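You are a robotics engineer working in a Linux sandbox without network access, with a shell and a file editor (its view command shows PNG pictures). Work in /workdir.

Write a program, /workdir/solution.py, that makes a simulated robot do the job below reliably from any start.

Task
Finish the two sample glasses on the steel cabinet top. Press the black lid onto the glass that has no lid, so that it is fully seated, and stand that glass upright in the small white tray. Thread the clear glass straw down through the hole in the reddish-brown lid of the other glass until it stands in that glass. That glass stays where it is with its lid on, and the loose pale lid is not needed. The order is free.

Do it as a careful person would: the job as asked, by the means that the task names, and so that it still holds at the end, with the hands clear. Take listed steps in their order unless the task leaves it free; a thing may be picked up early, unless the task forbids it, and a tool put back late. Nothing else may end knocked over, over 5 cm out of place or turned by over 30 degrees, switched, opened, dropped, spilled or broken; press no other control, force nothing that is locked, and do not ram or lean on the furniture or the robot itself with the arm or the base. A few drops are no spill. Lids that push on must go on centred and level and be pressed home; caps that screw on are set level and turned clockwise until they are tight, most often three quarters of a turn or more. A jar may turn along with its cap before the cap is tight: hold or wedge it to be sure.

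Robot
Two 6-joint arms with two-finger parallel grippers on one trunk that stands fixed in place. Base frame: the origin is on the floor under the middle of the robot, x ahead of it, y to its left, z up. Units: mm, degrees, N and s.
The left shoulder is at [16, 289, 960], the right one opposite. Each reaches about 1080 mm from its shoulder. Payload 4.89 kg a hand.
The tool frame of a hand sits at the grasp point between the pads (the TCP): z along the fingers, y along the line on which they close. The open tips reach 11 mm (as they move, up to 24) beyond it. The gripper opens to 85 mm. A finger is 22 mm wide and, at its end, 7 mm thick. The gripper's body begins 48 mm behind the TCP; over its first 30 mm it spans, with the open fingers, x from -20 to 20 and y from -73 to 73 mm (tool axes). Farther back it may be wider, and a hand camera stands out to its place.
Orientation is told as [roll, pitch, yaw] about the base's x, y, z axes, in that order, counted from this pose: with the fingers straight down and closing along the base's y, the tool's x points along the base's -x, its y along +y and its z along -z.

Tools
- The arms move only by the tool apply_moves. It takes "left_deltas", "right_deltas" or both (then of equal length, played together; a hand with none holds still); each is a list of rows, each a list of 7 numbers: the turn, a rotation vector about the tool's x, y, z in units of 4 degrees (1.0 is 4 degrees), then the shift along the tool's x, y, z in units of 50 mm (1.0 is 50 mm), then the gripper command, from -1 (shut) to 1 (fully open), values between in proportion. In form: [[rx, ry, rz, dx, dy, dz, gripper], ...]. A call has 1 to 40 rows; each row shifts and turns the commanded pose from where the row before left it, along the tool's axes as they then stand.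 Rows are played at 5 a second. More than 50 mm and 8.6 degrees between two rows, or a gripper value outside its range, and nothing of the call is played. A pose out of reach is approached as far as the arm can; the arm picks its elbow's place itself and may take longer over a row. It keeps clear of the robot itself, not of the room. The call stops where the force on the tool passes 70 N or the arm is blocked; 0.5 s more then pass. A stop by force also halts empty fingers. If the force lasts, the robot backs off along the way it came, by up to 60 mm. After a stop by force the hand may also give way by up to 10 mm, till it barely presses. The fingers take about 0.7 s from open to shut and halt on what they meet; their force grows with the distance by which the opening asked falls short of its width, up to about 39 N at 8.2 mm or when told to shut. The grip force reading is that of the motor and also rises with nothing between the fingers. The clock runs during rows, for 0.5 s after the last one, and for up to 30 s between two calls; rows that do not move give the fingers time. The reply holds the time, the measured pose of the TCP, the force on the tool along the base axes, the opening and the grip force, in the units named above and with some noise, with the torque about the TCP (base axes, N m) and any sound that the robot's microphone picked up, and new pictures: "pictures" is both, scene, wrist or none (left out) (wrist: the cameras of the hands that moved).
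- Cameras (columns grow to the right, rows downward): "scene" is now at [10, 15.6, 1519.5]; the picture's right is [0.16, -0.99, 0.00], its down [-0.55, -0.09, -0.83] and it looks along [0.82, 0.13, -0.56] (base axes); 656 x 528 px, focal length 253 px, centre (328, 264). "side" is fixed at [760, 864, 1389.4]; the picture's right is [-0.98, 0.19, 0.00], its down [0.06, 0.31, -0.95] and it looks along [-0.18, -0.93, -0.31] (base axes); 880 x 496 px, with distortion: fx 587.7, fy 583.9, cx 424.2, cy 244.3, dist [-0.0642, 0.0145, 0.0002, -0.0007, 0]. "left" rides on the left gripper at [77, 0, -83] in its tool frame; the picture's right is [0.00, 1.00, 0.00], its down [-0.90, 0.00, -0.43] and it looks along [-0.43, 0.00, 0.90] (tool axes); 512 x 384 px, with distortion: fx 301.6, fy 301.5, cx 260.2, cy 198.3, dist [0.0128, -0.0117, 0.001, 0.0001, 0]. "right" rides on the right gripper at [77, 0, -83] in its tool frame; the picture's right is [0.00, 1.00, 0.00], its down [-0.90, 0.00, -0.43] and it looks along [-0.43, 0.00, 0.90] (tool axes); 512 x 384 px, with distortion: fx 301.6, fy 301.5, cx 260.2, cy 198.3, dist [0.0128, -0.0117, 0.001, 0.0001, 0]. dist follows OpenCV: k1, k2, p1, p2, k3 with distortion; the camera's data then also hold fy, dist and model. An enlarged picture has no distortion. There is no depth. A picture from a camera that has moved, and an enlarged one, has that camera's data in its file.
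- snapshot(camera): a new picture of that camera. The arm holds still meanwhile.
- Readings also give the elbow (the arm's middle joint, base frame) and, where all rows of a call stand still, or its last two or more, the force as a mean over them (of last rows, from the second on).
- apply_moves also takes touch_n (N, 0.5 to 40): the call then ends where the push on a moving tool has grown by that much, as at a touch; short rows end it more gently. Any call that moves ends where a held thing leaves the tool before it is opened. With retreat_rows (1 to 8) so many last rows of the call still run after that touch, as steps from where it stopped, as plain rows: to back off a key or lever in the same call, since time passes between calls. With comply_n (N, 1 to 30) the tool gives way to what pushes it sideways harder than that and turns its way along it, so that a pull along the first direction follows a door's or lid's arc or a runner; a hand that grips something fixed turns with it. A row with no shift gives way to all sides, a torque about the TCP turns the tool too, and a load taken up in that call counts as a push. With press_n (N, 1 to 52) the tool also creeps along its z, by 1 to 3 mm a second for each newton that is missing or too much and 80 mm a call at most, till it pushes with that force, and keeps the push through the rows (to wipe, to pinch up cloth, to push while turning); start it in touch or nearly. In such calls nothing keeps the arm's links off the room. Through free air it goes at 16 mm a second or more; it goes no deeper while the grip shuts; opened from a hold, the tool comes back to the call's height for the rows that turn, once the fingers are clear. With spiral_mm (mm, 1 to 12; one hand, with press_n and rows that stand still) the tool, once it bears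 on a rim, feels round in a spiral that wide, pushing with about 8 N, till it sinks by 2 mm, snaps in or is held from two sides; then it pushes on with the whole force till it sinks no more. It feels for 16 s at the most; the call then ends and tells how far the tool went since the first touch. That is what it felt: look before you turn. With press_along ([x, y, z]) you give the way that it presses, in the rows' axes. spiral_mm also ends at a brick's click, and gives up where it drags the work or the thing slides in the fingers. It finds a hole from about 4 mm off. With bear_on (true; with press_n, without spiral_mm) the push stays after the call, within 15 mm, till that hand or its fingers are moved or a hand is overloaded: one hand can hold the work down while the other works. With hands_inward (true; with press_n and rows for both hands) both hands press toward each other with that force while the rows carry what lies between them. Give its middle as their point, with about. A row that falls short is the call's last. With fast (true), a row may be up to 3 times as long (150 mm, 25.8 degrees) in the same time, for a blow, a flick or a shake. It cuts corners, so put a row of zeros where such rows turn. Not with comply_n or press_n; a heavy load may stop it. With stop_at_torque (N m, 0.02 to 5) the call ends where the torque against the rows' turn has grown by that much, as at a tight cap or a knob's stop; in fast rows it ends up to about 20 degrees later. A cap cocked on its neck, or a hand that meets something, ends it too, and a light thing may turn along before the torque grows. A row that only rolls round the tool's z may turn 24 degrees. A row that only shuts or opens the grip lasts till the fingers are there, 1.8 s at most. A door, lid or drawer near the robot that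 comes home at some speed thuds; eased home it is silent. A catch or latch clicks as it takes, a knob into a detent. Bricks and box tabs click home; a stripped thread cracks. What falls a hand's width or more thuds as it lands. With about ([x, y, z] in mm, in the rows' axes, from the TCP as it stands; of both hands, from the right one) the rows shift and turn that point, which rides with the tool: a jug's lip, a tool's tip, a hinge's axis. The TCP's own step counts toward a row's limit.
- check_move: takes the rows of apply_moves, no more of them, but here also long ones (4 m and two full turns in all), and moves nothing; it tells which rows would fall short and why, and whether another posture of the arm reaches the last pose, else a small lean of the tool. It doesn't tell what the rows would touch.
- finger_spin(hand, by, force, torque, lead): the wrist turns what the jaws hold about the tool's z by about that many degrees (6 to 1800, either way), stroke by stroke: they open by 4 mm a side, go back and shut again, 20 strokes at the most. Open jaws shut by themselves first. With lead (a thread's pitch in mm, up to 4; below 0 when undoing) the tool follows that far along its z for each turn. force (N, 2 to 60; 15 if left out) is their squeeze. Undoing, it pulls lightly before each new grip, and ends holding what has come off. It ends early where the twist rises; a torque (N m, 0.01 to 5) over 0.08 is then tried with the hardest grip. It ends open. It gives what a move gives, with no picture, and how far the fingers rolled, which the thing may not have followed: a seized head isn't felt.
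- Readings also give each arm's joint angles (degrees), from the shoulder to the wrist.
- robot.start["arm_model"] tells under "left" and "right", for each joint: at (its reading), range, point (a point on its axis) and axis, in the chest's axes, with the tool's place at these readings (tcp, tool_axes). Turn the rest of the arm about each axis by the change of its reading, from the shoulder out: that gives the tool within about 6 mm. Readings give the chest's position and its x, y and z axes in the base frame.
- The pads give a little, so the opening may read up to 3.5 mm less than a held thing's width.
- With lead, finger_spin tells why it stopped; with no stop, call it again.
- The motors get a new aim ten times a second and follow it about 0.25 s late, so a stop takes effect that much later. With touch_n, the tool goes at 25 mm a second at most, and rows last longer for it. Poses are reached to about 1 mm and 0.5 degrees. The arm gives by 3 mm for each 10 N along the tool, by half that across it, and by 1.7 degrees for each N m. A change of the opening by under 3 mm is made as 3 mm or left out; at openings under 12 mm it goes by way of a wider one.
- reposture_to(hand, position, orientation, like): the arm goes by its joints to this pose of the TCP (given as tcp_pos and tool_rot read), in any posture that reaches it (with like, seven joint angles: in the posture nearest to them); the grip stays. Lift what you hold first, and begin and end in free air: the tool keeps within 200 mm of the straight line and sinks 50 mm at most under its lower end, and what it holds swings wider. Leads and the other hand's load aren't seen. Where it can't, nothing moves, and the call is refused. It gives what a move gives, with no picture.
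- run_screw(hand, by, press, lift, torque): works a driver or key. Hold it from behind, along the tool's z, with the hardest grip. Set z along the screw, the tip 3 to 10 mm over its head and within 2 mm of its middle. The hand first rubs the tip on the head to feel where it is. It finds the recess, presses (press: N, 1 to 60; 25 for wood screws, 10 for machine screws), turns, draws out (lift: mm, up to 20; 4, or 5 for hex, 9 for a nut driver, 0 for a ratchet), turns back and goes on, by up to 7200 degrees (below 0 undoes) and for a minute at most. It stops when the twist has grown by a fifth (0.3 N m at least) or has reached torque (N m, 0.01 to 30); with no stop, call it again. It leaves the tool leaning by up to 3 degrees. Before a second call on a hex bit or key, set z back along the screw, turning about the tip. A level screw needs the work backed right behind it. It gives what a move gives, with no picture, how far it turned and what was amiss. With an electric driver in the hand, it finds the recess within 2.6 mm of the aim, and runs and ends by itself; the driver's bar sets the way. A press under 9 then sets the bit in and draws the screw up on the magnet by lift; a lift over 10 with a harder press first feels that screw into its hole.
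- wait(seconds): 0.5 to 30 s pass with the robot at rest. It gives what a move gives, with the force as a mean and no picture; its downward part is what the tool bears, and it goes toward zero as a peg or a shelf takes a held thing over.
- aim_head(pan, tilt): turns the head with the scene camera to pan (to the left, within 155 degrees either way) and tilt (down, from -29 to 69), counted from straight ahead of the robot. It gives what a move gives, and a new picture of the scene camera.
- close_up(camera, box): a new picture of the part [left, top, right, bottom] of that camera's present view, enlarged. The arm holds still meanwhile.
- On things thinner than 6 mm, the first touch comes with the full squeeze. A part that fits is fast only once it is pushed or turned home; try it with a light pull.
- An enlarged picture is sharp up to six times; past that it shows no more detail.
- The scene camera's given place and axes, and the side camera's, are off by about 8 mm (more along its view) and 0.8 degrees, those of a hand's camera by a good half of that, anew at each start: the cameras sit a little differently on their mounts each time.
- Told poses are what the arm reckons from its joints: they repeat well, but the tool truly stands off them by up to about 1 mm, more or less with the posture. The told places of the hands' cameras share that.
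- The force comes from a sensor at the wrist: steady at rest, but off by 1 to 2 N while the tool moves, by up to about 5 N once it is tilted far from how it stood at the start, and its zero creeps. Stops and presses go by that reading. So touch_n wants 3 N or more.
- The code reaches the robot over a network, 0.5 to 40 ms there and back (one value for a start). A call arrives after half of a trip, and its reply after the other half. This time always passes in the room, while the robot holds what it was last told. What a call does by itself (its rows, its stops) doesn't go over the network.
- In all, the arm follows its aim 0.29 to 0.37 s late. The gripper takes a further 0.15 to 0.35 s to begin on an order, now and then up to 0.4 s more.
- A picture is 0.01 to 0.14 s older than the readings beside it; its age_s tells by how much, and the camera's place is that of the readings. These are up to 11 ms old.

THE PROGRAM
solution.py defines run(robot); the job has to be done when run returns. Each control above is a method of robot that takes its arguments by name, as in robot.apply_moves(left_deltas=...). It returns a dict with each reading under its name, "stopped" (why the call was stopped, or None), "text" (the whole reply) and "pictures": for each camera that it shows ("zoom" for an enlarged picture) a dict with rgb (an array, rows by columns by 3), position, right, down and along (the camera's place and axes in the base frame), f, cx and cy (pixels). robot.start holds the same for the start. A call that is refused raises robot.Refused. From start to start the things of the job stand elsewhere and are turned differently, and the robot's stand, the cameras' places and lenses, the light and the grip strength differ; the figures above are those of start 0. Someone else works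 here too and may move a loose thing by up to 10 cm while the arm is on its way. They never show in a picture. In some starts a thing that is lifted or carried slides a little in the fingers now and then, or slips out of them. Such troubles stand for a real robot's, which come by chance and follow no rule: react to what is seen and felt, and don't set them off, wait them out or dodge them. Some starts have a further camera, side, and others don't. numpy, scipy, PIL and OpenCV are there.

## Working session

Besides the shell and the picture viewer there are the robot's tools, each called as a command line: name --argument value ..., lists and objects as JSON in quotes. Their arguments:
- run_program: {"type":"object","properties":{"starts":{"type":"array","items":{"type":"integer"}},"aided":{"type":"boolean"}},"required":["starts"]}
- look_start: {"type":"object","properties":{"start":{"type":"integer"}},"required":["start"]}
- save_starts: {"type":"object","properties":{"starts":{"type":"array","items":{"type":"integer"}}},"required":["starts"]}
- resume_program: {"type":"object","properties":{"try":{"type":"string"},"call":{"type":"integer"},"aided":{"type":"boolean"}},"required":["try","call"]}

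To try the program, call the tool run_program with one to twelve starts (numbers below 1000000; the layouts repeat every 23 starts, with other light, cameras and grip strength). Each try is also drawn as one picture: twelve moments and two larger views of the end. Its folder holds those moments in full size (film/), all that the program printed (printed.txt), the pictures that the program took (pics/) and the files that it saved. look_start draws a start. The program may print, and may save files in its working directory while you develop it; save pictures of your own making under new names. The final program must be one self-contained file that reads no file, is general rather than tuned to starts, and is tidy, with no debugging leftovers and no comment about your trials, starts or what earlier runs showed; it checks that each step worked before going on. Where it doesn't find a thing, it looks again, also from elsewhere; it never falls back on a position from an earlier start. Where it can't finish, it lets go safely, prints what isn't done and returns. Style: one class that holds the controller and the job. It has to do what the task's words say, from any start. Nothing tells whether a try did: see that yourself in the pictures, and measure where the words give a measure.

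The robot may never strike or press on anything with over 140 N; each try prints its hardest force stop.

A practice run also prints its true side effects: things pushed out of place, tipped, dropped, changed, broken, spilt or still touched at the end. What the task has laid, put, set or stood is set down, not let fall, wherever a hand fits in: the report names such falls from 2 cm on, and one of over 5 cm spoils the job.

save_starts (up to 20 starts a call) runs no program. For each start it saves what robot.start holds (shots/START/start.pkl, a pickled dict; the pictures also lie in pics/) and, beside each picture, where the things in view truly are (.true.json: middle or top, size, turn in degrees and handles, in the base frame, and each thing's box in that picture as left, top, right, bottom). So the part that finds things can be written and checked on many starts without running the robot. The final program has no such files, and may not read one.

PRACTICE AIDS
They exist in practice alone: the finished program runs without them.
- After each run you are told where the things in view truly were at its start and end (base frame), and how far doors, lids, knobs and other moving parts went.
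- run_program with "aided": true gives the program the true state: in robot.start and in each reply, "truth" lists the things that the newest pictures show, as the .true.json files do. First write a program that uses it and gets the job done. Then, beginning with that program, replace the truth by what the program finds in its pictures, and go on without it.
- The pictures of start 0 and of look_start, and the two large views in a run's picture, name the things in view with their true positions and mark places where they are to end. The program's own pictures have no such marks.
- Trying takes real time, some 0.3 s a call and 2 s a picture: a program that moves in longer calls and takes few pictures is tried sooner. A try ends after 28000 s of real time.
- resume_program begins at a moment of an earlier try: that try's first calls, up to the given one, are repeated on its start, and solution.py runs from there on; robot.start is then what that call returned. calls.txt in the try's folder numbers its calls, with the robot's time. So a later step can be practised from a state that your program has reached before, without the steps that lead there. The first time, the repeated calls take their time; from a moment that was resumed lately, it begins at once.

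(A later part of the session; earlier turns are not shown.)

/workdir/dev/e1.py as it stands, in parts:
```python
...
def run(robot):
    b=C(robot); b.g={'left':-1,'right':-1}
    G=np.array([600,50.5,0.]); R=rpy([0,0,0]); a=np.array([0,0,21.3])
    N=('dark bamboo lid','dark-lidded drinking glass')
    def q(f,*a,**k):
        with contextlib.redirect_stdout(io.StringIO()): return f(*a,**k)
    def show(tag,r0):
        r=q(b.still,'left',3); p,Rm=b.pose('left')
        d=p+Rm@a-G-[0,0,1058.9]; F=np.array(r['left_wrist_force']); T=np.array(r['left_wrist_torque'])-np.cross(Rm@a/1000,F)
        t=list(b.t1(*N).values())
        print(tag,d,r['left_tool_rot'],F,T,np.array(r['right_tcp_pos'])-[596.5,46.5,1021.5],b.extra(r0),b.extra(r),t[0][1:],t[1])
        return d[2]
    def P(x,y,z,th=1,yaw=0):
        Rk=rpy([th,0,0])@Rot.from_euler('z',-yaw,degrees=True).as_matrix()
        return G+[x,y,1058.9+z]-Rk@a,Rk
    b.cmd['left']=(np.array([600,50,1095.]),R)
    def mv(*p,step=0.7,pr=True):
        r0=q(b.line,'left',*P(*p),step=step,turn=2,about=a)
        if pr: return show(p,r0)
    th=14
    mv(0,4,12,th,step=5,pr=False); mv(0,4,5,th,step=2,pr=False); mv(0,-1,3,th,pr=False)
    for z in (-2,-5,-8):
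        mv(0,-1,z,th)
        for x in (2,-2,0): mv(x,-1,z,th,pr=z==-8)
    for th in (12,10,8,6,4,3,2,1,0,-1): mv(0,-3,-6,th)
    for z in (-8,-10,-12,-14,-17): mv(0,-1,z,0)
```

resume_program --try "runs/019_start8" --call 46 --aided true

```text
start 8: the program ran to its end; ended at 111 s after 72 calls; force stops 0; side effects: lidded glass/cap came off; lidded glass is still touched; lidded glass/cap is still touched; picture: runs/056_start8/film.png
truly, at the start (base frame, mm): drinking glass middle [447.0, 127.0, 985.0], turned 84.0 degrees; white weighing tray top [595.0, 222.0, 913.0], turned 132.0 degrees; glass straw middle [682.0, -226.0, 915.0], turned -3.0 degrees; dark-lidded drinking glass middle [600.0, 50.0, 985.0], turned 148.0 degrees; dark bamboo lid middle [600.0, 50.0, 1058.0], turned 148.0 degrees; black plastic lid middle [460.0, -35.0, 927.0], turned -45.0 degrees
truly, at the end (base frame, mm): drinking glass middle [447.0, 127.0, 985.0], turned 84.0 degrees; white weighing tray top [595.0, 222.0, 913.0], turned 132.0 degrees; glass straw middle [682.0, -226.0, 915.0], turned -3.0 degrees; dark-lidded drinking glass middle [600.0, 50.0, 985.0], turned 148.0 degrees; dark bamboo lid middle [600.0, 49.0, 1065.0], turned 147.0 degrees; black plastic lid middle [460.0, -35.0, 927.0], turned -45.0 degrees; weighing tray middle [595.0, 222.0, 917.0], turned 132.0 degrees; top supply cabinet drawer middle [618.0, 89.0, 779.0], slid to 0.0 (shut 0.0, open 475.0); second supply cabinet drawer middle [618.0, 89.0, 635.0], slid to 0.0 (shut 0.0, open 475.0); bamboo lid middle [976.0, 71.0, 919.0], turned -45.0 degrees
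truly, parts that move: top supply cabinet drawer slides from 0 (shut) to 475 (open) mm: 0 at the start, 0 to 0 on the way, 0 at the end; second supply cabinet drawer slides from 0 (shut) to 475 (open) mm: 0 at the start, 0 to 0 on the way, 0 at the end
14) [-0.12 -1.16 -1.79] [13.7, 0.0, 0.2] [-1.4  6.3 12.8] [-0.45 -0.02  0.02] [ 0.5 -1.3  1.1] [] [] (1, 148.0) ([600.0, 47.0, 1065.0], 12, 148.0)
(0, -3, -6, 12) [ 0.12 -1.05 -2.09] [12.6, -0.1, 0.2] [-1.   6.9  8.9] [0.11 0.14 0.02] [ 0.8 -1.3  0.9] [] [] (1, 148.0) ([601.0, 48.0, 1065.0], 11, 148.0)
(0, -3, -6, 10) [ 0.13 -1.17 -2.12] [10.9, -0.1, 0.1] [-0.1  6.7  9.8] [ 0.01 -0.02 -0.02] [ 0.7 -1.2  0.8] [] [] (0, 148.0) ([600.0, 48.0, 1065.0], 10, 148.0)
(0, -3, -6, 8) [ 0.13 -1.31 -1.96] [8.6, -0.1, 0.2] [-0.2  6.1  9.6] [ 0.2  -0.   -0.01] [ 0.8 -1.2  0.7] [] [] (0, 148.0) ([601.0, 48.0, 1065.0], 7, 148.0)
(0, -3, -6, 6) [ 0.31 -1.45 -1.76] [6.6, -0.3, 0.1] [0.2 5.8 8.4] [0.17 0.01 0.04] [ 0.9 -1.3  0.7] [] [] (0, 148.0) ([601.0, 48.0, 1066.0], 5, 148.0)
(0, -3, -6, 4) [-0.03 -1.42 -1.13] [4.8, -0.2, 0.2] [0.4 5.4 9. ] [ 0.26 -0.   -0.01] [ 0.7 -1.2  0.7] [] [] (0, 148.0) ([601.0, 48.0, 1066.0], 4, 148.0)
(0, -3, -6, 3) [ 0.31 -1.63 -1.06] [3.7, -0.3, 0.0] [-2.9  6.  10.7] [ 0.29 -0.13  0.03] [ 0.9 -1.4  0.6] [] [] (0, 148.0) ([601.0, 48.0, 1066.0], 3, 148.0)
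(0, -3, -6, 2) [ 0.04 -1.56 -0.97] [2.8, -0.1, 0.1] [ 0.1  6.5 11.4] [ 0.3  -0.05 -0.01] [ 0.7 -1.4  0.6] [] [] (0, 148.0) ([601.0, 48.0, 1066.0], 2, 148.0)
(0, -3, -6, 1) [ 0.24 -1.71 -0.89] [1.6, -0.1, 0.2] [-2.6  6.5 11.6] [ 0.19 -0.07 -0.03] [ 0.8 -1.4  0.6] [] [] (0, 148.0) ([601.0, 49.0, 1066.0], 1, 148.0)
(0, -3, -6, 0) [ 0.11 -2.66 -1.1 ] [0.1, -0.3, 0.0] [0.1 3.8 9. ] [-0.08 -0.03  0.01] [ 0.6 -1.1  0.6] [] [] (0, 148.0) ([601.0, 48.0, 1066.0], 1, 147.0)
(0, -3, -6, -1) [ 0.04 -2.77 -1.2 ] [-1.0, -0.1, 0.0] [-1.7  3.1 10.4] [-0.05 -0.01 -0.02] [ 0.6 -0.3  0.5] [] [] (0, 148.0) ([601.0, 48.0, 1066.0], 2, 147.0)
(0, -1, -8, 0) [ 0.25 -2.09 -1.2 ] [-0.5, -0.4, 0.1] [-2.3  1.6 13.9] [-0.14 -0.09 -0.01] [0.7 0.  0.4] [] [] (0, 148.0) ([601.0, 49.0, 1066.0], 1, 147.0)
(0, -1, -10, 0) [ 0.15 -2.15 -1.7 ] [-0.4, -0.4, 0.2] [ 0.9  1.9 14.7] [-0.14 -0.02  0.16] [0.5 0.  0.5] [] [] (0, 148.0) ([601.0, 48.0, 1066.0], 2, 147.0)
(0, -1, -12, 0) [ 0.51 -1.25 -4.8 ] [-0.4, -0.3, 0.2] [ 0.7  2.9 14.3] [-0.13  0.08  0.02] [ 0.4 -0.1  0.5] [] [] (0, 148.0) ([600.0, 49.0, 1066.0], 6, 147.0)
(0, -1, -14, 0) [ 0.31 -0.67 -8.8 ] [-0.2, -0.3, 0.2] [-0.1  3.9 10.9] [ 0.05 -0.09  0.03] [ 0.4 -0.4  0.5] [] [] (0, 148.0) ([600.0, 49.0, 1065.0], 12, 147.0)
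(0, -1, -17, 0) [ 0.41 -0.44 -9.1 ] [-0.1, -0.3, 0.2] [-3.3  4.2 15.8] [ 0.08 -0.21  0.02] [ 0.5 -0.2  0.5] [] [] (0, 148.0) ([600.0, 49.0, 1065.0], 12, 147.0)
```

```bash
cd /workdir; d=$(ls -d runs/*|tail -1); echo $d; cut -c1-230 $d/printed.txt | head -8
```

```text
runs/056_start8
(0, -1, -2, 14) [-0.05 -0.85 -0.27] [14.0, 0.1, 0.2] [1.1 5.3 4.3] [-0.23  0.12  0.07] [ 0.3 -0.8  0.7] [] [] (1, 148.0) ([600.0, 48.0, 1066.0], 14, 149.0)
(0, -1, -5, 14) [ 0.28 -1.52 -0.69] [13.8, 0.0, 0.2] [-0.7  5.2  9.1] [-0.35  0.1   0.05] [ 0.8 -1.2  0.7] [] [] (1, 148.0) ([601.0, 48.0, 1066.0], 14, 149.0)
(0, -1, -8, 14) [ 0.11 -1.16 -1.49] [13.7, -0.1, 0.3] [-1.6  5.7 14. ] [-0.4  -0.    0.04] [ 0.7 -1.1  0.8] [] [] (1, 148.0) ([601.0, 48.0, 1065.0], 13, 149.0)
(2, -1, -8, 14) [ 1.05 -1.32 -1.49] [13.8, 0.1, 0.2] [-4.9  6.  13.2] [-0.39 -0.05  0.01] [ 1.4 -1.2  1.1] [] [] (1, 148.0) ([601.0, 47.0, 1065.0], 13, 148.0)
(-2, -1, -8, 14) [-0.65 -1.26 -1.89] [13.7, -0.2, 0.3] [ 2.3  5.2 12.8] [-0.35  0.06  0.09] [ 0.  -1.2  1.1] [] [] (1, 148.0) ([600.0, 47.0, 1065.0], 12, 149.0)
(0, -1, -8, 14) [-0.12 -1.16 -1.79] [13.7, 0.0, 0.2] [-1.4  6.3 12.8] [-0.45 -0.02  0.02] [ 0.5 -1.3  1.1] [] [] (1, 148.0) ([600.0, 47.0, 1065.0], 12, 148.0)
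(0, -3, -6, 12) [ 0.12 -1.05 -2.09] [12.6, -0.1, 0.2] [-1.   6.9  8.9] [0.11 0.14 0.02] [ 0.8 -1.3  0.9] [] [] (1, 148.0) ([601.0, 48.0, 1065.0], 11, 148.0)
(0, -3, -6, 10) [ 0.13 -1.17 -2.12] [10.9, -0.1, 0.1] [-0.1  6.7  9.8] [ 0.01 -0.02 -0.02] [ 0.7 -1.2  0.8] [] [] (0, 148.0) ([600.0, 48.0, 1065.0], 10, 148.0)
```

```bash
cd /workdir; python - <<'EOF'
s=open('dev/e1.py').read()
i=s.index("    th=14")
s=s[:i]+'''    th=14
    mv(0,4,12,th,step=5,pr=False); mv(0,4,5,th,step=2,pr=False); mv(0,-1,3,th,pr=False)
    mv(0,-3,-2,14)
    for th in (12,10,8):
        mv(0,-3,-3.5,th)
        for x in (2,-2,0): mv(x,-3,-3.5,th,pr=x==0)
    print('drag test')
    mv(0,1,-3.5,8); mv(0,1,-1,8); mv(0,1,0,8);  mv(0,1,-3.5,8)
    for th,z in ((8,-3.5),(6,-3.5),(5,-3),(4,-3),(3,-2.5),(2,-2.5),(1,-2.5),(0,-2.5),(-1,-2.5)): mv(0,-4,z,th)
    for z in (-4,-6): mv(0,-1,z,0)
'''
open('dev/e1.py','w').write(s)
EOF
cat dev/base.py dev/e1.py > solution.py
```

```text
(no output)
```

resume_program --try "runs/019_start8" --call 46 --aided true

```text
start 8: the program ran to its end; ended at 114 s after 75 calls; force stops 0; side effects: lidded glass is still touched; lidded glass/cap is still touched; picture: runs/057_start8/film.png
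truly, at the start (base frame, mm): drinking glass middle [447.0, 127.0, 985.0], turned 84.0 degrees; white weighing tray top [595.0, 222.0, 913.0], turned 132.0 degrees; glass straw middle [682.0, -226.0, 915.0], turned -3.0 degrees; dark-lidded drinking glass middle [600.0, 50.0, 985.0], turned 148.0 degrees; dark bamboo lid middle [600.0, 50.0, 1058.0], turned 148.0 degrees; black plastic lid middle [460.0, -35.0, 927.0], turned -45.0 degrees
truly, at the end (base frame, mm): drinking glass middle [447.0, 127.0, 985.0], turned 84.0 degrees; white weighing tray top [595.0, 222.0, 913.0], turned 132.0 degrees; glass straw middle [682.0, -226.0, 915.0], turned -3.0 degrees; dark-lidded drinking glass middle [601.0, 51.0, 985.0], turned 148.0 degrees; dark bamboo lid middle [600.0, 48.0, 1067.0], turned 148.0 degrees; black plastic lid middle [460.0, -35.0, 927.0], turned -45.0 degrees; weighing tray middle [595.0, 222.0, 917.0], turned 132.0 degrees; top supply cabinet drawer middle [618.0, 89.0, 779.0], slid to 0.0 (shut 0.0, open 475.0); second supply cabinet drawer middle [618.0, 89.0, 635.0], slid to 0.0 (shut 0.0, open 475.0); bamboo lid middle [976.0, 71.0, 919.0], turned -45.0 degrees
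truly, parts that move: top supply cabinet drawer slides from 0 (shut) to 475 (open) mm: 0 at the start, 0 to 0 on the way, 0 at the end; second supply cabinet drawer slides from 0 (shut) to 475 (open) mm: 0 at the start, 0 to 0 on the way, 0 at the end
-3, -3.5, 8) [-0.07 -2.45 -0.97] [8.5, -0.1, 0.2] [-0.7  7.   3.7] [ 0.    0.02 -0.03] [ 0.8 -1.7  1.1] [] [] (1, 148.0) ([600.0, 47.0, 1065.0], 8, 148.0)
drag test
(0, 1, -3.5, 8) [-0.41 -0.26 -1.18] [8.2, 0.0, 0.2] [ 0.4 -0.1  4.1] [0.2  0.1  0.02] [ 0.4 -0.1  0.6] [] [] (0, 148.0) ([600.0, 49.0, 1065.0], 8, 148.0)
(0, 1, -1, 8) [-0.21 -0.1  -0.39] [8.1, 0.0, 0.1] [ 0.1 -0.7 -1.5] [0.14 0.06 0.  ] [0.4 0.2 0.6] [] [] (0, 148.0) ([600.0, 50.0, 1066.0], 8, 148.0)
(0, 1, 0, 8) [-0.31 -0.1   0.51] [8.1, 0.0, 0.1] [ 0.1 -0.9 -1.4] [0.17 0.05 0.  ] [0.4 0.3 0.6] [] [] (0, 148.0) ([600.0, 50.0, 1067.0], 8, 148.0)
(0, 1, -3.5, 8) [ 0.03  0.14 -1.28] [8.2, -0.1, 0.1] [ 0.6 -0.4  3.4] [ 0.16  0.05 -0.01] [0.4 0.3 0.6] [] [] (0, 148.0) ([600.0, 50.0, 1065.0], 8, 148.0)
(0, -4, -3.5, 8) [ 0.23 -1.85 -0.97] [8.5, -0.1, 0.1] [-0.9  5.5  3.3] [ 0.13  0.04 -0.01] [ 1.  -1.4  0.8] [] [] (1, 148.0) ([601.0, 48.0, 1065.0], 8, 148.0)
(0, -4, -3.5, 6) [ 0.73 -1.99 -1.16] [6.5, -0.1, 0.2] [-1.1  6.   5.3] [ 0.03 -0.01 -0.02] [ 1.1 -1.5  0.7] [] [] (0, 148.0) ([601.0, 48.0, 1065.0], 7, 148.0)
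(0, -4, -3, 5) [ 0.27 -2.1  -0.91] [5.4, -0.2, 0.2] [0.1 5.3 2.8] [ 0.04 -0.02  0.03] [ 0.8 -1.6  0.7] [] [] (0, 148.0) ([601.0, 48.0, 1066.0], 5, 148.0)
(0, -4, -3, 4) [ 0.39 -2.37 -0.74] [4.4, 0.0, 0.2] [-1.8  5.9  4. ] [ 0.08 -0.22 -0.01] [ 1.  -1.6  0.7] [] [] (0, 148.0) ([601.0, 48.0, 1066.0], 4, 148.0)
(0, -4, -2.5, 3) [-0.03 -2.71 -0.47] [3.2, -0.2, 0.2] [-0.1  6.1  2. ] [ 0.05 -0.11 -0.02] [ 0.7 -1.8  0.7] [] [] (0, 148.0) ([601.0, 48.0, 1066.0], 3, 148.0)
(0, -4, -2.5, 2) [ 0.4  -2.6  -0.38] [2.7, 0.0, 0.2] [-1.4  6.5  3.3] [ 0.11 -0.12 -0.02] [ 1.  -1.8  0.7] [] [] (0, 148.0) ([601.0, 48.0, 1066.0], 3, 148.0)
(0, -4, -2.5, 1) [ 0.24 -2.37 -0.39] [1.7, -0.1, -0.2] [-1.1  5.7  3.3] [ 0.13 -0.1   0.01] [ 0.9 -1.6  0.7] [] [] (0, 148.0) ([601.0, 48.0, 1066.0], 2, 148.0)
(0, -4, -2.5, 0) [ 0.31 -1.98  0.1 ] [0.6, -0.3, -0.1] [-2.1  4.9  3.8] [ 0.14 -0.07 -0.01] [ 1.  -1.6  0.6] [] [] (0, 148.0) ([601.0, 48.0, 1067.0], 1, 148.0)
(0, -4, -2.5, -1) [-0.44 -3.77  0.2 ] [-1.0, 0.1, -0.1] [-0.1  1.2  2.4] [ 0.08 -0.01 -0.02] [0.5 0.  0.6] [] [] (0, 148.0) ([600.0, 47.0, 1067.0], 1, 148.0)
(0, -1, -4, 0) [-0.06 -2.45 -0.1 ] [-0.4, -0.1, -0.1] [-0.4 -2.7  5.1] [0.11 0.06 0.06] [0.8 0.9 0.4] [] [] (0, 148.0) ([600.0, 48.0, 1067.0], 0, 148.0)
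(0, -1, -6, 0) [ 0.07 -2.25 -0.1 ] [-0.4, -0.2, -0.1] [-1.  -2.6  9.6] [0.1  0.01 0.04] [0.8 0.8 0.4] [] [] (0, 148.0) ([600.0, 48.0, 1067.0], 0, 148.0)
```

```bash
cd /workdir; d=$(ls -d runs/*|tail -1); echo $d; cut -c1-230 $d/printed.txt | head -9
```

```text
runs/057_start8
(0, -3, -2, 14) [ 0.25 -2.28  1.25] [14.2, 0.1, 0.2] [0.6 7.7 5.5] [-0.25  0.19  0.06] [ 0.6 -1.5  1. ] [] [] (1, 148.0) ([601.0, 47.0, 1067.0], 14, 149.0)
(0, -3, -3.5, 12) [-0.08 -2.1  -1.02] [12.2, 0.2, 0.1] [-0.4  7.3  4.9] [-0.11  0.09  0.02] [ 0.6 -1.6  1. ] [] [] (1, 148.0) ([600.0, 47.0, 1065.0], 12, 148.0)
(0, -3, -3.5, 12) [-0.28 -2.46 -1.21] [12.3, 0.2, 0.1] [-0.2  6.7  5.2] [ 0.05  0.08 -0.  ] [ 0.6 -1.9  1.1] [] [] (1, 148.0) ([600.0, 47.0, 1065.0], 12, 148.0)
(0, -3, -3.5, 10) [-0.28 -1.68 -1.34] [10.6, 0.2, 0.1] [0.3 5.9 6.1] [0.   0.26 0.01] [ 0.5 -1.4  1. ] [] [] (1, 148.0) ([600.0, 48.0, 1065.0], 11, 148.0)
(0, -3, -3.5, 10) [-0.24 -1.78 -1.34] [10.6, 0.1, 0.1] [-0.2  6.6  5.6] [-0.08  0.13 -0.02] [ 0.8 -1.5  1.1] [] [] (1, 148.0) ([600.0, 47.0, 1065.0], 10, 148.0)
(0, -3, -3.5, 8) [-0.07 -2.01 -1.06] [8.6, -0.1, 0.1] [-1.4  6.7  4.9] [ 0.03  0.02 -0.04] [ 0.9 -1.5  1. ] [] [] (1, 148.0) ([601.0, 47.0, 1065.0], 9, 148.0)
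(0, -3, -3.5, 8) [-0.07 -2.45 -0.97] [8.5, -0.1, 0.2] [-0.7  7.   3.7] [ 0.    0.02 -0.03] [ 0.8 -1.7  1.1] [] [] (1, 148.0) ([600.0, 47.0, 1065.0], 8, 148.0)
drag test
(0, 1, -3.5, 8) [-0.41 -0.26 -1.18] [8.2, 0.0, 0.2] [ 0.4 -0.1  4.1] [0.2  0.1  0.02] [ 0.4 -0.1  0.6] [] [] (0, 148.0) ([600.0, 49.0, 1065.0], 8, 148.0)
```

```bash
cd /workdir; python - <<'EOF'
s=open('dev/e1.py').read()
i=s.index("    th=14")
s=s[:i]+'''    th=14
    mv(0,4,12,th,step=5,pr=False); mv(0,4,5,th,step=2,pr=False); mv(0,-1,3,th,pr=False)
    mv(0,-3,-2,14,pr=False)
    for th,z in ((12,-5),(10,-8),(8,-9),(7,-10)):
        mv(0,-3,z,th)
        for x in (2,-2,0): mv(x,-3,z,th,pr=x==0)
    print('drag test')
    mv(0,0,-4,7); mv(0,0,-1,7); mv(0,0,0,7);  mv(0,0,-3.5,7)
    for th,z in ((6,-3.5),(5,-3),(4,-3),(3,-2.5),(2,-2.5),(1,-2.5),(0,-2.5),(-1,-2.5)): mv(0,-4,z,th)
    for z in (-4,-6): mv(0,-1,z,0)
'''
open('dev/e1.py','w').write(s)
EOF
cat dev/base.py dev/e1.py > solution.py
```

```text
(no output)
```

resume_program --try "runs/019_start8" --call 46 --aided true

```text
start 8: the program ran to its end; ended at 120 s after 78 calls; force stops 0; side effects: lidded glass is still touched; lidded glass/cap is still touched; picture: runs/058_start8/film.png
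truly, at the start (base frame, mm): drinking glass middle [447.0, 127.0, 985.0], turned 84.0 degrees; white weighing tray top [595.0, 222.0, 913.0], turned 132.0 degrees; glass straw middle [682.0, -226.0, 915.0], turned -3.0 degrees; dark-lidded drinking glass middle [600.0, 50.0, 985.0], turned 148.0 degrees; dark bamboo lid middle [600.0, 50.0, 1058.0], turned 148.0 degrees; black plastic lid middle [460.0, -35.0, 927.0], turned -45.0 degrees
truly, at the end (base frame, mm): drinking glass middle [447.0, 127.0, 985.0], turned 84.0 degrees; white weighing tray top [595.0, 222.0, 913.0], turned 132.0 degrees; glass straw middle [682.0, -226.0, 915.0], turned -3.0 degrees; dark-lidded drinking glass middle [600.0, 51.0, 985.0], turned 148.0 degrees; dark bamboo lid middle [600.0, 48.0, 1067.0], turned 148.0 degrees; black plastic lid middle [460.0, -35.0, 927.0], turned -45.0 degrees; weighing tray middle [595.0, 222.0, 917.0], turned 132.0 degrees; top supply cabinet drawer middle [618.0, 89.0, 779.0], slid to 0.0 (shut 0.0, open 475.0); second supply cabinet drawer middle [618.0, 89.0, 635.0], slid to 0.0 (shut 0.0, open 475.0); bamboo lid middle [976.0, 71.0, 919.0], turned -45.0 degrees
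truly, parts that move: top supply cabinet drawer slides from 0 (shut) to 475 (open) mm: 0 at the start, 0 to 0 on the way, 0 at the end; second supply cabinet drawer slides from 0 (shut) to 475 (open) mm: 0 at the start, 0 to 0 on the way, 0 at the end
0, -3, -10, 7) [ 0.4  -1.62 -1.82] [7.5, -0.3, 0.2] [ 0.   7.9 16. ] [ 0.24 -0.02 -0.03] [ 0.8 -1.5  0.7] [] [] (0, 148.0) ([601.0, 48.0, 1065.0], 8, 148.0)
(0, -3, -10, 7) [ 0.36 -1.76 -1.82] [7.4, -0.2, 0.2] [-1.8  8.1 16.4] [ 0.19 -0.05 -0.1 ] [ 0.8 -1.6  0.7] [] [] (0, 148.0) ([601.0, 48.0, 1065.0], 8, 148.0)
drag test
(0, 0, -4, 7) [ 0.29 -0.6  -1.84] [7.0, 0.0, 0.2] [-1.4  1.8  2. ] [ 0.12 -0.08 -0.03] [ 1.1 -0.3  0.4] [] [] (0, 148.0) ([601.0, 49.0, 1065.0], 8, 148.0)
(0, 0, -1, 7) [ 0.06 -0.54  0.15] [6.9, 0.1, 0.1] [-0.3  0.8 -2. ] [ 0.05 -0.07 -0.03] [0.6 0.2 0.6] [] [] (0, 148.0) ([601.0, 49.0, 1067.0], 8, 148.0)
(0, 0, 0, 7) [ 0.06 -0.54  0.15] [6.9, 0.1, 0.1] [ 0.   0.6 -1.8] [ 0.07 -0.03 -0.02] [0.6 0.2 0.6] [] [] (0, 148.0) ([601.0, 49.0, 1067.0], 8, 148.0)
(0, 0, -3.5, 7) [ 0.06 -0.34 -1.75] [6.9, 0.1, 0.1] [-0.5  2.2  1.3] [ 0.02 -0.04 -0.02] [0.7 0.1 0.6] [] [] (0, 148.0) ([601.0, 49.0, 1065.0], 8, 148.0)
(0, -4, -3.5, 6) [ 0.23 -2.33 -1.67] [6.4, -0.1, 0.1] [0.9 7.3 2.5] [ 0.13  0.04 -0.02] [ 0.4 -1.6  0.7] [] [] (0, 148.0) ([600.0, 47.0, 1065.0], 7, 148.0)
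(0, -4, -3, 5) [ 0.23 -2.4  -1.41] [5.4, -0.1, 0.1] [0.3 6.4 0.7] [ 0.1   0.06 -0.03] [ 0.5 -1.7  0.7] [] [] (0, 148.0) ([600.0, 47.0, 1066.0], 6, 148.0)
(0, -4, -3, 4) [ 0.41 -2.6  -1.24] [4.3, -0.3, 0.1] [-0.6  6.8  3.1] [ 0.13 -0.03 -0.01] [ 0.6 -1.7  0.7] [] [] (0, 148.0) ([601.0, 47.0, 1066.0], 5, 148.0)
(0, -4, -2.5, 3) [-0.17 -2.84 -0.96] [3.4, -0.1, 0.2] [0.6 6.9 1.1] [0.04 0.1  0.  ] [ 0.4 -1.8  0.8] [] [] (0, 148.0) ([600.0, 47.0, 1066.0], 4, 148.0)
(0, -4, -2.5, 2) [-0.13 -2.81 -0.78] [2.4, -0.2, 0.2] [-0.5  6.5  3. ] [ 0.18 -0.13 -0.  ] [ 0.5 -1.7  0.8] [] [] (0, 148.0) ([600.0, 47.0, 1066.0], 3, 148.0)
(0, -4, -2.5, 1) [-0.1  -2.94 -0.59] [1.5, 0.0, 0.1] [-1.2  7.4  3.9] [ 0.03 -0.06 -0.02] [ 0.6 -1.8  0.8] [] [] (0, 148.0) ([600.0, 48.0, 1066.0], 2, 148.0)
(0, -4, -2.5, 0) [ 0.04 -2.95 -0.4 ] [0.4, -0.1, 0.1] [-1.   6.2  2.8] [ 0.23 -0.03 -0.  ] [ 0.7 -1.8  0.8] [] [] (0, 148.0) ([601.0, 48.0, 1067.0], 1, 148.0)
(0, -4, -2.5, -1) [ 0.11 -4.81 -0.5 ] [-1.1, -0.3, 0.1] [-0.2  0.4  2. ] [ 0.03 -0.1   0.  ] [0.4 0.  0.6] [] [] (0, 148.0) ([600.0, 46.0, 1067.0], 0, 148.0)
(0, -1, -4, 0) [-0.2  -2.76 -0.5 ] [-0.7, 0.0, 0.1] [-0.4 -1.9  4. ] [-0.12 -0.09  0.04] [0.4 0.8 0.7] [] [] (0, 148.0) ([600.0, 48.0, 1067.0], 0, 148.0)
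(0, -1, -6, 0) [-0.23 -2.7  -0.5 ] [-0.8, -0.2, 0.1] [-0.7 -1.2 10.2] [-0.23 -0.13  0.04] [0.4 0.8 0.6] [] [] (0, 148.0) ([600.0, 48.0, 1067.0], 0, 148.0)
```

```bash
cd /workdir; d=$(ls -d runs/*|tail -1); echo $d; cut -c1-230 $d/printed.txt | head -10
```

```text
runs/058_start8
(0, -3, -5, 12) [ 0.18 -2.1  -1.22] [12.2, 0.3, 0.1] [-0.6  7.3  8.1] [0.02 0.24 0.06] [ 0.6 -1.7  1. ] [] [] (1, 148.0) ([600.0, 47.0, 1065.0], 12, 148.0)
(0, -3, -5, 12) [-0.18 -2.2  -1.32] [12.2, 0.2, 0.1] [0.3 7.6 7. ] [-0.16  0.19  0.03] [ 0.4 -1.9  1.2] [] [] (1, 148.0) ([600.0, 47.0, 1065.0], 12, 148.0)
(0, -3, -8, 10) [ 0.5  -1.44 -1.43] [10.7, -0.3, 0.2] [-1.1  7.1 13.1] [0.2  0.09 0.  ] [ 1.  -1.3  0.8] [] [] (0, 148.0) ([601.0, 48.0, 1065.0], 11, 148.0)
(0, -3, -8, 10) [ 0.3  -1.88 -1.64] [10.6, -0.3, 0.2] [-0.6  9.  13.6] [-0.    0.09  0.02] [ 0.9 -1.7  0.9] [] [] (0, 148.0) ([601.0, 47.0, 1065.0], 11, 149.0)
(0, -3, -9, 8) [ 0.54 -1.31 -1.76] [8.6, -0.4, 0.1] [ 0.6  8.  15.3] [ 0.06 -0.03 -0.03] [ 0.9 -1.4  0.7] [] [] (0, 148.0) ([601.0, 48.0, 1065.0], 9, 148.0)
(0, -3, -9, 8) [ 0.4  -1.49 -1.47] [8.4, -0.3, 0.1] [-0.9  7.4 14.5] [ 0.14  0.03 -0.01] [ 0.8 -1.5  0.7] [] [] (0, 148.0) ([601.0, 48.0, 1065.0], 8, 148.0)
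(0, -3, -10, 7) [ 0.4  -1.62 -1.82] [7.5, -0.3, 0.2] [ 0.   7.9 16. ] [ 0.24 -0.02 -0.03] [ 0.8 -1.5  0.7] [] [] (0, 148.0) ([601.0, 48.0, 1065.0], 8, 148.0)
(0, -3, -10, 7) [ 0.36 -1.76 -1.82] [7.4, -0.2, 0.2] [-1.8  8.1 16.4] [ 0.19 -0.05 -0.1 ] [ 0.8 -1.6  0.7] [] [] (0, 148.0) ([601.0, 48.0, 1065.0], 8, 148.0)
drag test
(0, 0, -4, 7) [ 0.29 -0.6  -1.84] [7.0, 0.0, 0.2] [-1.4  1.8  2. ] [ 0.12 -0.08 -0.03] [ 1.1 -0.3  0.4] [] [] (0, 148.0) ([601.0, 49.0, 1065.0], 8, 148.0)
```

```bash
cd /workdir; python - <<'EOF'
s=open('dev/e1.py').read()
i=s.index("    th=14")
s=s[:i]+'''    th=14
    mv(0,4,12,th,step=5,pr=False); mv(0,4,5,th,step=2,pr=False); mv(0,-1,3,th,pr=False)
    for z in (-2,-5,-8):
        mv(0,-1,z,th)
        for x in (2,-2,0): mv(x,-1,z,th,pr=z==-8)
    for th in (12,10,8): mv(0,-3,-6,th)
    print('drag test')
    mv(0,0,-4,7); mv(0,0,-1,7); mv(0,0,0,7);  mv(0,0,-3.5,7)
    for th,z in ((6,-3.5),(5,-3.5),(4,-3.5),(3,-3),(2,-3),(1,-3),(0,-3),(-1,-3)): mv(0,-5,z,th)
    for z in (-4,-6): mv(0,-1,z,0)
'''
open('dev/e1.py','w').write(s)
EOF
cat dev/base.py dev/e1.py > solution.py
```

```text
(no output)
```

resume_program --try "runs/019_start8" --call 46 --aided true

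```text
start 8: the program ran to its end; ended at 118 s after 78 calls; force stops 0; side effects: lidded glass is still touched; lidded glass/cap is still touched; picture: runs/059_start8/film.png
truly, at the start (base frame, mm): drinking glass middle [447.0, 127.0, 985.0], turned 84.0 degrees; white weighing tray top [595.0, 222.0, 913.0], turned 132.0 degrees; glass straw middle [682.0, -226.0, 915.0], turned -3.0 degrees; dark-lidded drinking glass middle [600.0, 50.0, 985.0], turned 148.0 degrees; dark bamboo lid middle [600.0, 50.0, 1058.0], turned 148.0 degrees; black plastic lid middle [460.0, -35.0, 927.0], turned -45.0 degrees
truly, at the end (base frame, mm): drinking glass middle [447.0, 127.0, 985.0], turned 84.0 degrees; white weighing tray top [595.0, 222.0, 913.0], turned 132.0 degrees; glass straw middle [682.0, -226.0, 915.0], turned -3.0 degrees; dark-lidded drinking glass middle [600.0, 51.0, 985.0], turned 148.0 degrees; dark bamboo lid middle [601.0, 47.0, 1066.0], turned 147.0 degrees; black plastic lid middle [460.0, -35.0, 927.0], turned -45.0 degrees; weighing tray middle [595.0, 222.0, 917.0], turned 132.0 degrees; top supply cabinet drawer middle [618.0, 89.0, 779.0], slid to 0.0 (shut 0.0, open 475.0); second supply cabinet drawer middle [618.0, 89.0, 635.0], slid to 0.0 (shut 0.0, open 475.0); bamboo lid middle [976.0, 71.0, 919.0], turned -45.0 degrees
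truly, parts that move: top supply cabinet drawer slides from 0 (shut) to 475 (open) mm: 0 at the start, 0 to 0 on the way, 0 at the end; second supply cabinet drawer slides from 0 (shut) to 475 (open) mm: 0 at the start, 0 to 0 on the way, 0 at the end
.0], 11, 148.0)
(0, -3, -6, 10) [ 0.13 -1.31 -2.12] [10.8, -0.1, 0.1] [-0.3  6.9  9.9] [ 0.04 -0.06 -0.02] [ 0.6 -1.2  1.1] [] [] (0, 148.0) ([600.0, 48.0, 1065.0], 10, 148.0)
(0, -3, -6, 8) [ 0.23 -1.65 -1.87] [8.5, -0.1, 0.2] [0.2 6.4 9.6] [ 0.24  0.02 -0.02] [ 0.7 -1.3  1.1] [] [] (0, 148.0) ([601.0, 48.0, 1065.0], 7, 148.0)
drag test
(0, 0, -4, 7) [ 0.2  -0.09 -1.53] [7.3, 0.0, 0.0] [0.  1.5 5.1] [0.06 0.22 0.02] [0.6 0.1 0.6] [] [] (0, 148.0) ([601.0, 49.0, 1065.0], 6, 148.0)
(0, 0, -1, 7) [ 0.07 -0.09 -1.43] [7.3, 0.1, -0.1] [ 0.4  2.5 -1.3] [0.06 0.14 0.01] [0.5 0.2 0.6] [] [] (0, 148.0) ([601.0, 49.0, 1066.0], 6, 148.0)
(0, 0, 0, 7) [ 0.1  -0.03  0.17] [7.2, 0.0, -0.1] [ 0.2  0.9 -1.3] [ 0.04  0.04 -0.02] [0.5 0.5 0.6] [] [] (0, 148.0) ([601.0, 49.0, 1067.0], 6, 148.0)
(0, 0, -3.5, 7) [ 0.2   0.17 -1.73] [7.2, 0.0, -0.1] [-0.1  1.6  3. ] [0.09 0.09 0.01] [0.5 0.5 0.6] [] [] (0, 148.0) ([601.0, 50.0, 1065.0], 6, 148.0)
(0, -5, -3.5, 6) [ 0.8  -3.15 -1.26] [6.6, 0.0, -0.1] [-1.3  9.3  5. ] [ 0.18 -0.07 -0.04] [ 1.1 -2.5  0.6] [] [] (0, 148.0) ([601.0, 47.0, 1066.0], 5, 148.0)
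(0, -5, -3.5, 5) [ 0.48 -3.25 -1.09] [5.8, -0.2, -0.1] [0.2 9.4 4.4] [ 0.14  0.02 -0.01] [ 0.9 -2.7  0.6] [] [] (0, 148.0) ([601.0, 47.0, 1066.0], 5, 148.0)
(0, -5, -3.5, 4) [ 0.07 -3.05 -1.23] [4.7, -0.2, 0.0] [0.1 8.7 4.8] [ 0.23  0.07 -0.  ] [ 0.9 -2.6  0.6] [] [] (0, 148.0) ([601.0, 47.0, 1066.0], 4, 148.0)
(0, -5, -3, 3) [-0.17 -3.33 -0.96] [3.7, -0.1, 0.1] [-0.1  9.5  2.1] [ 0.14 -0.01 -0.02] [ 0.8 -2.8  0.7] [] [] (0, 148.0) ([600.0, 47.0, 1066.0], 2, 148.0)
(0, -5, -3, 2) [ 0.31 -2.96 -0.77] [2.8, -0.3, 0.2] [-0.8  8.6  4.3] [ 0.11 -0.03 -0.02] [ 1.  -2.5  0.6] [] [] (0, 148.0) ([601.0, 47.0, 1066.0], 2, 148.0)
(0, -5, -3, 1) [ 0.4  -3.19 -0.59] [1.9, 0.0, 0.2] [-2.2  9.1  4.4] [ 0.18 -0.25 -0.02] [ 1.1 -2.6  0.6] [] [] (0, 148.0) ([601.0, 47.0, 1067.0], 1, 148.0)
(0, -5, -3, 0) [ 0.23 -5.8  -0.7 ] [0.0, 0.2, 0.1] [-0.4  2.1  3.8] [-0.06 -0.04 -0.01] [0.5 0.2 0.6] [] [] (0, 148.0) ([601.0, 45.0, 1067.0], 1, 147.0)
(0, -5, -3, -1) [ 0.3  -5.77 -0.8 ] [-1.0, 0.0, 0.1] [-0.4  0.6  2.7] [ 0.05 -0.13 -0.01] [0.5 0.4 0.5] [] [] (0, 148.0) ([601.0, 45.0, 1066.0], 2, 147.0)
(0, -1, -4, 0) [ 0.14 -3.39 -1.  ] [-0.5, -0.1, 0.0] [ 0.5 -2.6  4.6] [ 0.08 -0.08  0.  ] [0.5 1.  0.7] [] [] (0, 148.0) ([601.0, 47.0, 1066.0], 2, 147.0)
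(0, -1, -6, 0) [ 0.17 -3.22 -1.1 ] [-0.6, -0.2, 0.0] [ 0.  -1.7  8.7] [ 0.04 -0.1  -0.07] [0.6 0.9 0.7] [] [] (0, 148.0) ([601.0, 47.0, 1066.0], 2, 147.0)
```

```bash
cd /workdir; d=$(ls -d runs/*|tail -1); echo $d; cut -c1-230 $d/printed.txt | head -12
```

```text
runs/059_start8
(0, -1, -2, 14) [ 0.41 -1.01 -0.16] [14.1, 0.2, 0.2] [-0.5  5.4  4.3] [-0.19  0.08  0.03] [ 1.  -1.   0.9] [] [] (1, 148.0) ([601.0, 48.0, 1066.0], 14, 149.0)
(0, -1, -5, 14) [ 0.28 -1.28 -0.58] [13.9, 0.0, 0.2] [-0.3  5.2  8.9] [-0.31  0.12  0.03] [ 0.8 -1.2  0.8] [] [] (1, 148.0) ([601.0, 47.0, 1066.0], 14, 149.0)
(0, -1, -8, 14) [ 0.22 -1.42 -1.39] [13.8, -0.1, 0.2] [-1.   6.9 14.1] [-0.54  0.1   0.05] [ 0.7 -1.2  0.9] [] [] (1, 148.0) ([601.0, 47.0, 1065.0], 13, 149.0)
(2, -1, -8, 14) [ 0.55 -1.28 -1.78] [13.9, 0.1, 0.2] [-4.3  6.6 13.2] [-0.42  0.06  0.03] [ 1.2 -1.2  0.9] [] [] (1, 148.0) ([601.0, 47.0, 1065.0], 13, 148.0)
(-2, -1, -8, 14) [-0.75 -1.16 -1.69] [13.7, -0.2, 0.3] [ 2.7  4.9 13.2] [-0.35  0.05  0.07] [-0.1 -1.3  0.9] [] [] (1, 148.0) ([599.0, 47.0, 1065.0], 12, 149.0)
(0, -1, -8, 14) [-0.12 -1.22 -1.49] [13.8, 0.0, 0.2] [-0.7  5.5 13.2] [-0.34  0.07  0.05] [ 0.4 -1.4  0.9] [] [] (1, 148.0) ([600.0, 47.0, 1065.0], 12, 148.0)
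(0, -3, -6, 12) [ 0.12 -1.19 -2.  ] [12.5, -0.1, 0.2] [-1.1  7.1  9. ] [0.12 0.01 0.03] [ 0.6 -1.2  1.2] [] [] (1, 148.0) ([601.0, 48.0, 1065.0], 11, 148.0)
(0, -3, -6, 10) [ 0.13 -1.31 -2.12] [10.8, -0.1, 0.1] [-0.3  6.9  9.9] [ 0.04 -0.06 -0.02] [ 0.6 -1.2  1.1] [] [] (0, 148.0) ([600.0, 48.0, 1065.0], 10, 148.0)
(0, -3, -6, 8) [ 0.23 -1.65 -1.87] [8.5, -0.1, 0.2] [0.2 6.4 9.6] [ 0.24  0.02 -0.02] [ 0.7 -1.3  1.1] [] [] (0, 148.0) ([601.0, 48.0, 1065.0], 7, 148.0)
drag test
(0, 0, -4, 7) [ 0.2  -0.09 -1.53] [7.3, 0.0, 0.0] [0.  1.5 5.1] [0.06 0.22 0.02] [0.6 0.1 0.6] [] [] (0, 148.0) ([601.0, 49.0, 1065.0], 6, 148.0)
(0, 0, -1, 7) [ 0.07 -0.09 -1.43] [7.3, 0.1, -0.1] [ 0.4  2.5 -1.3] [0.06 0.14 0.01] [0.5 0.2 0.6] [] [] (0, 148.0) ([601.0, 49.0, 1066.0], 6, 148.0)
```

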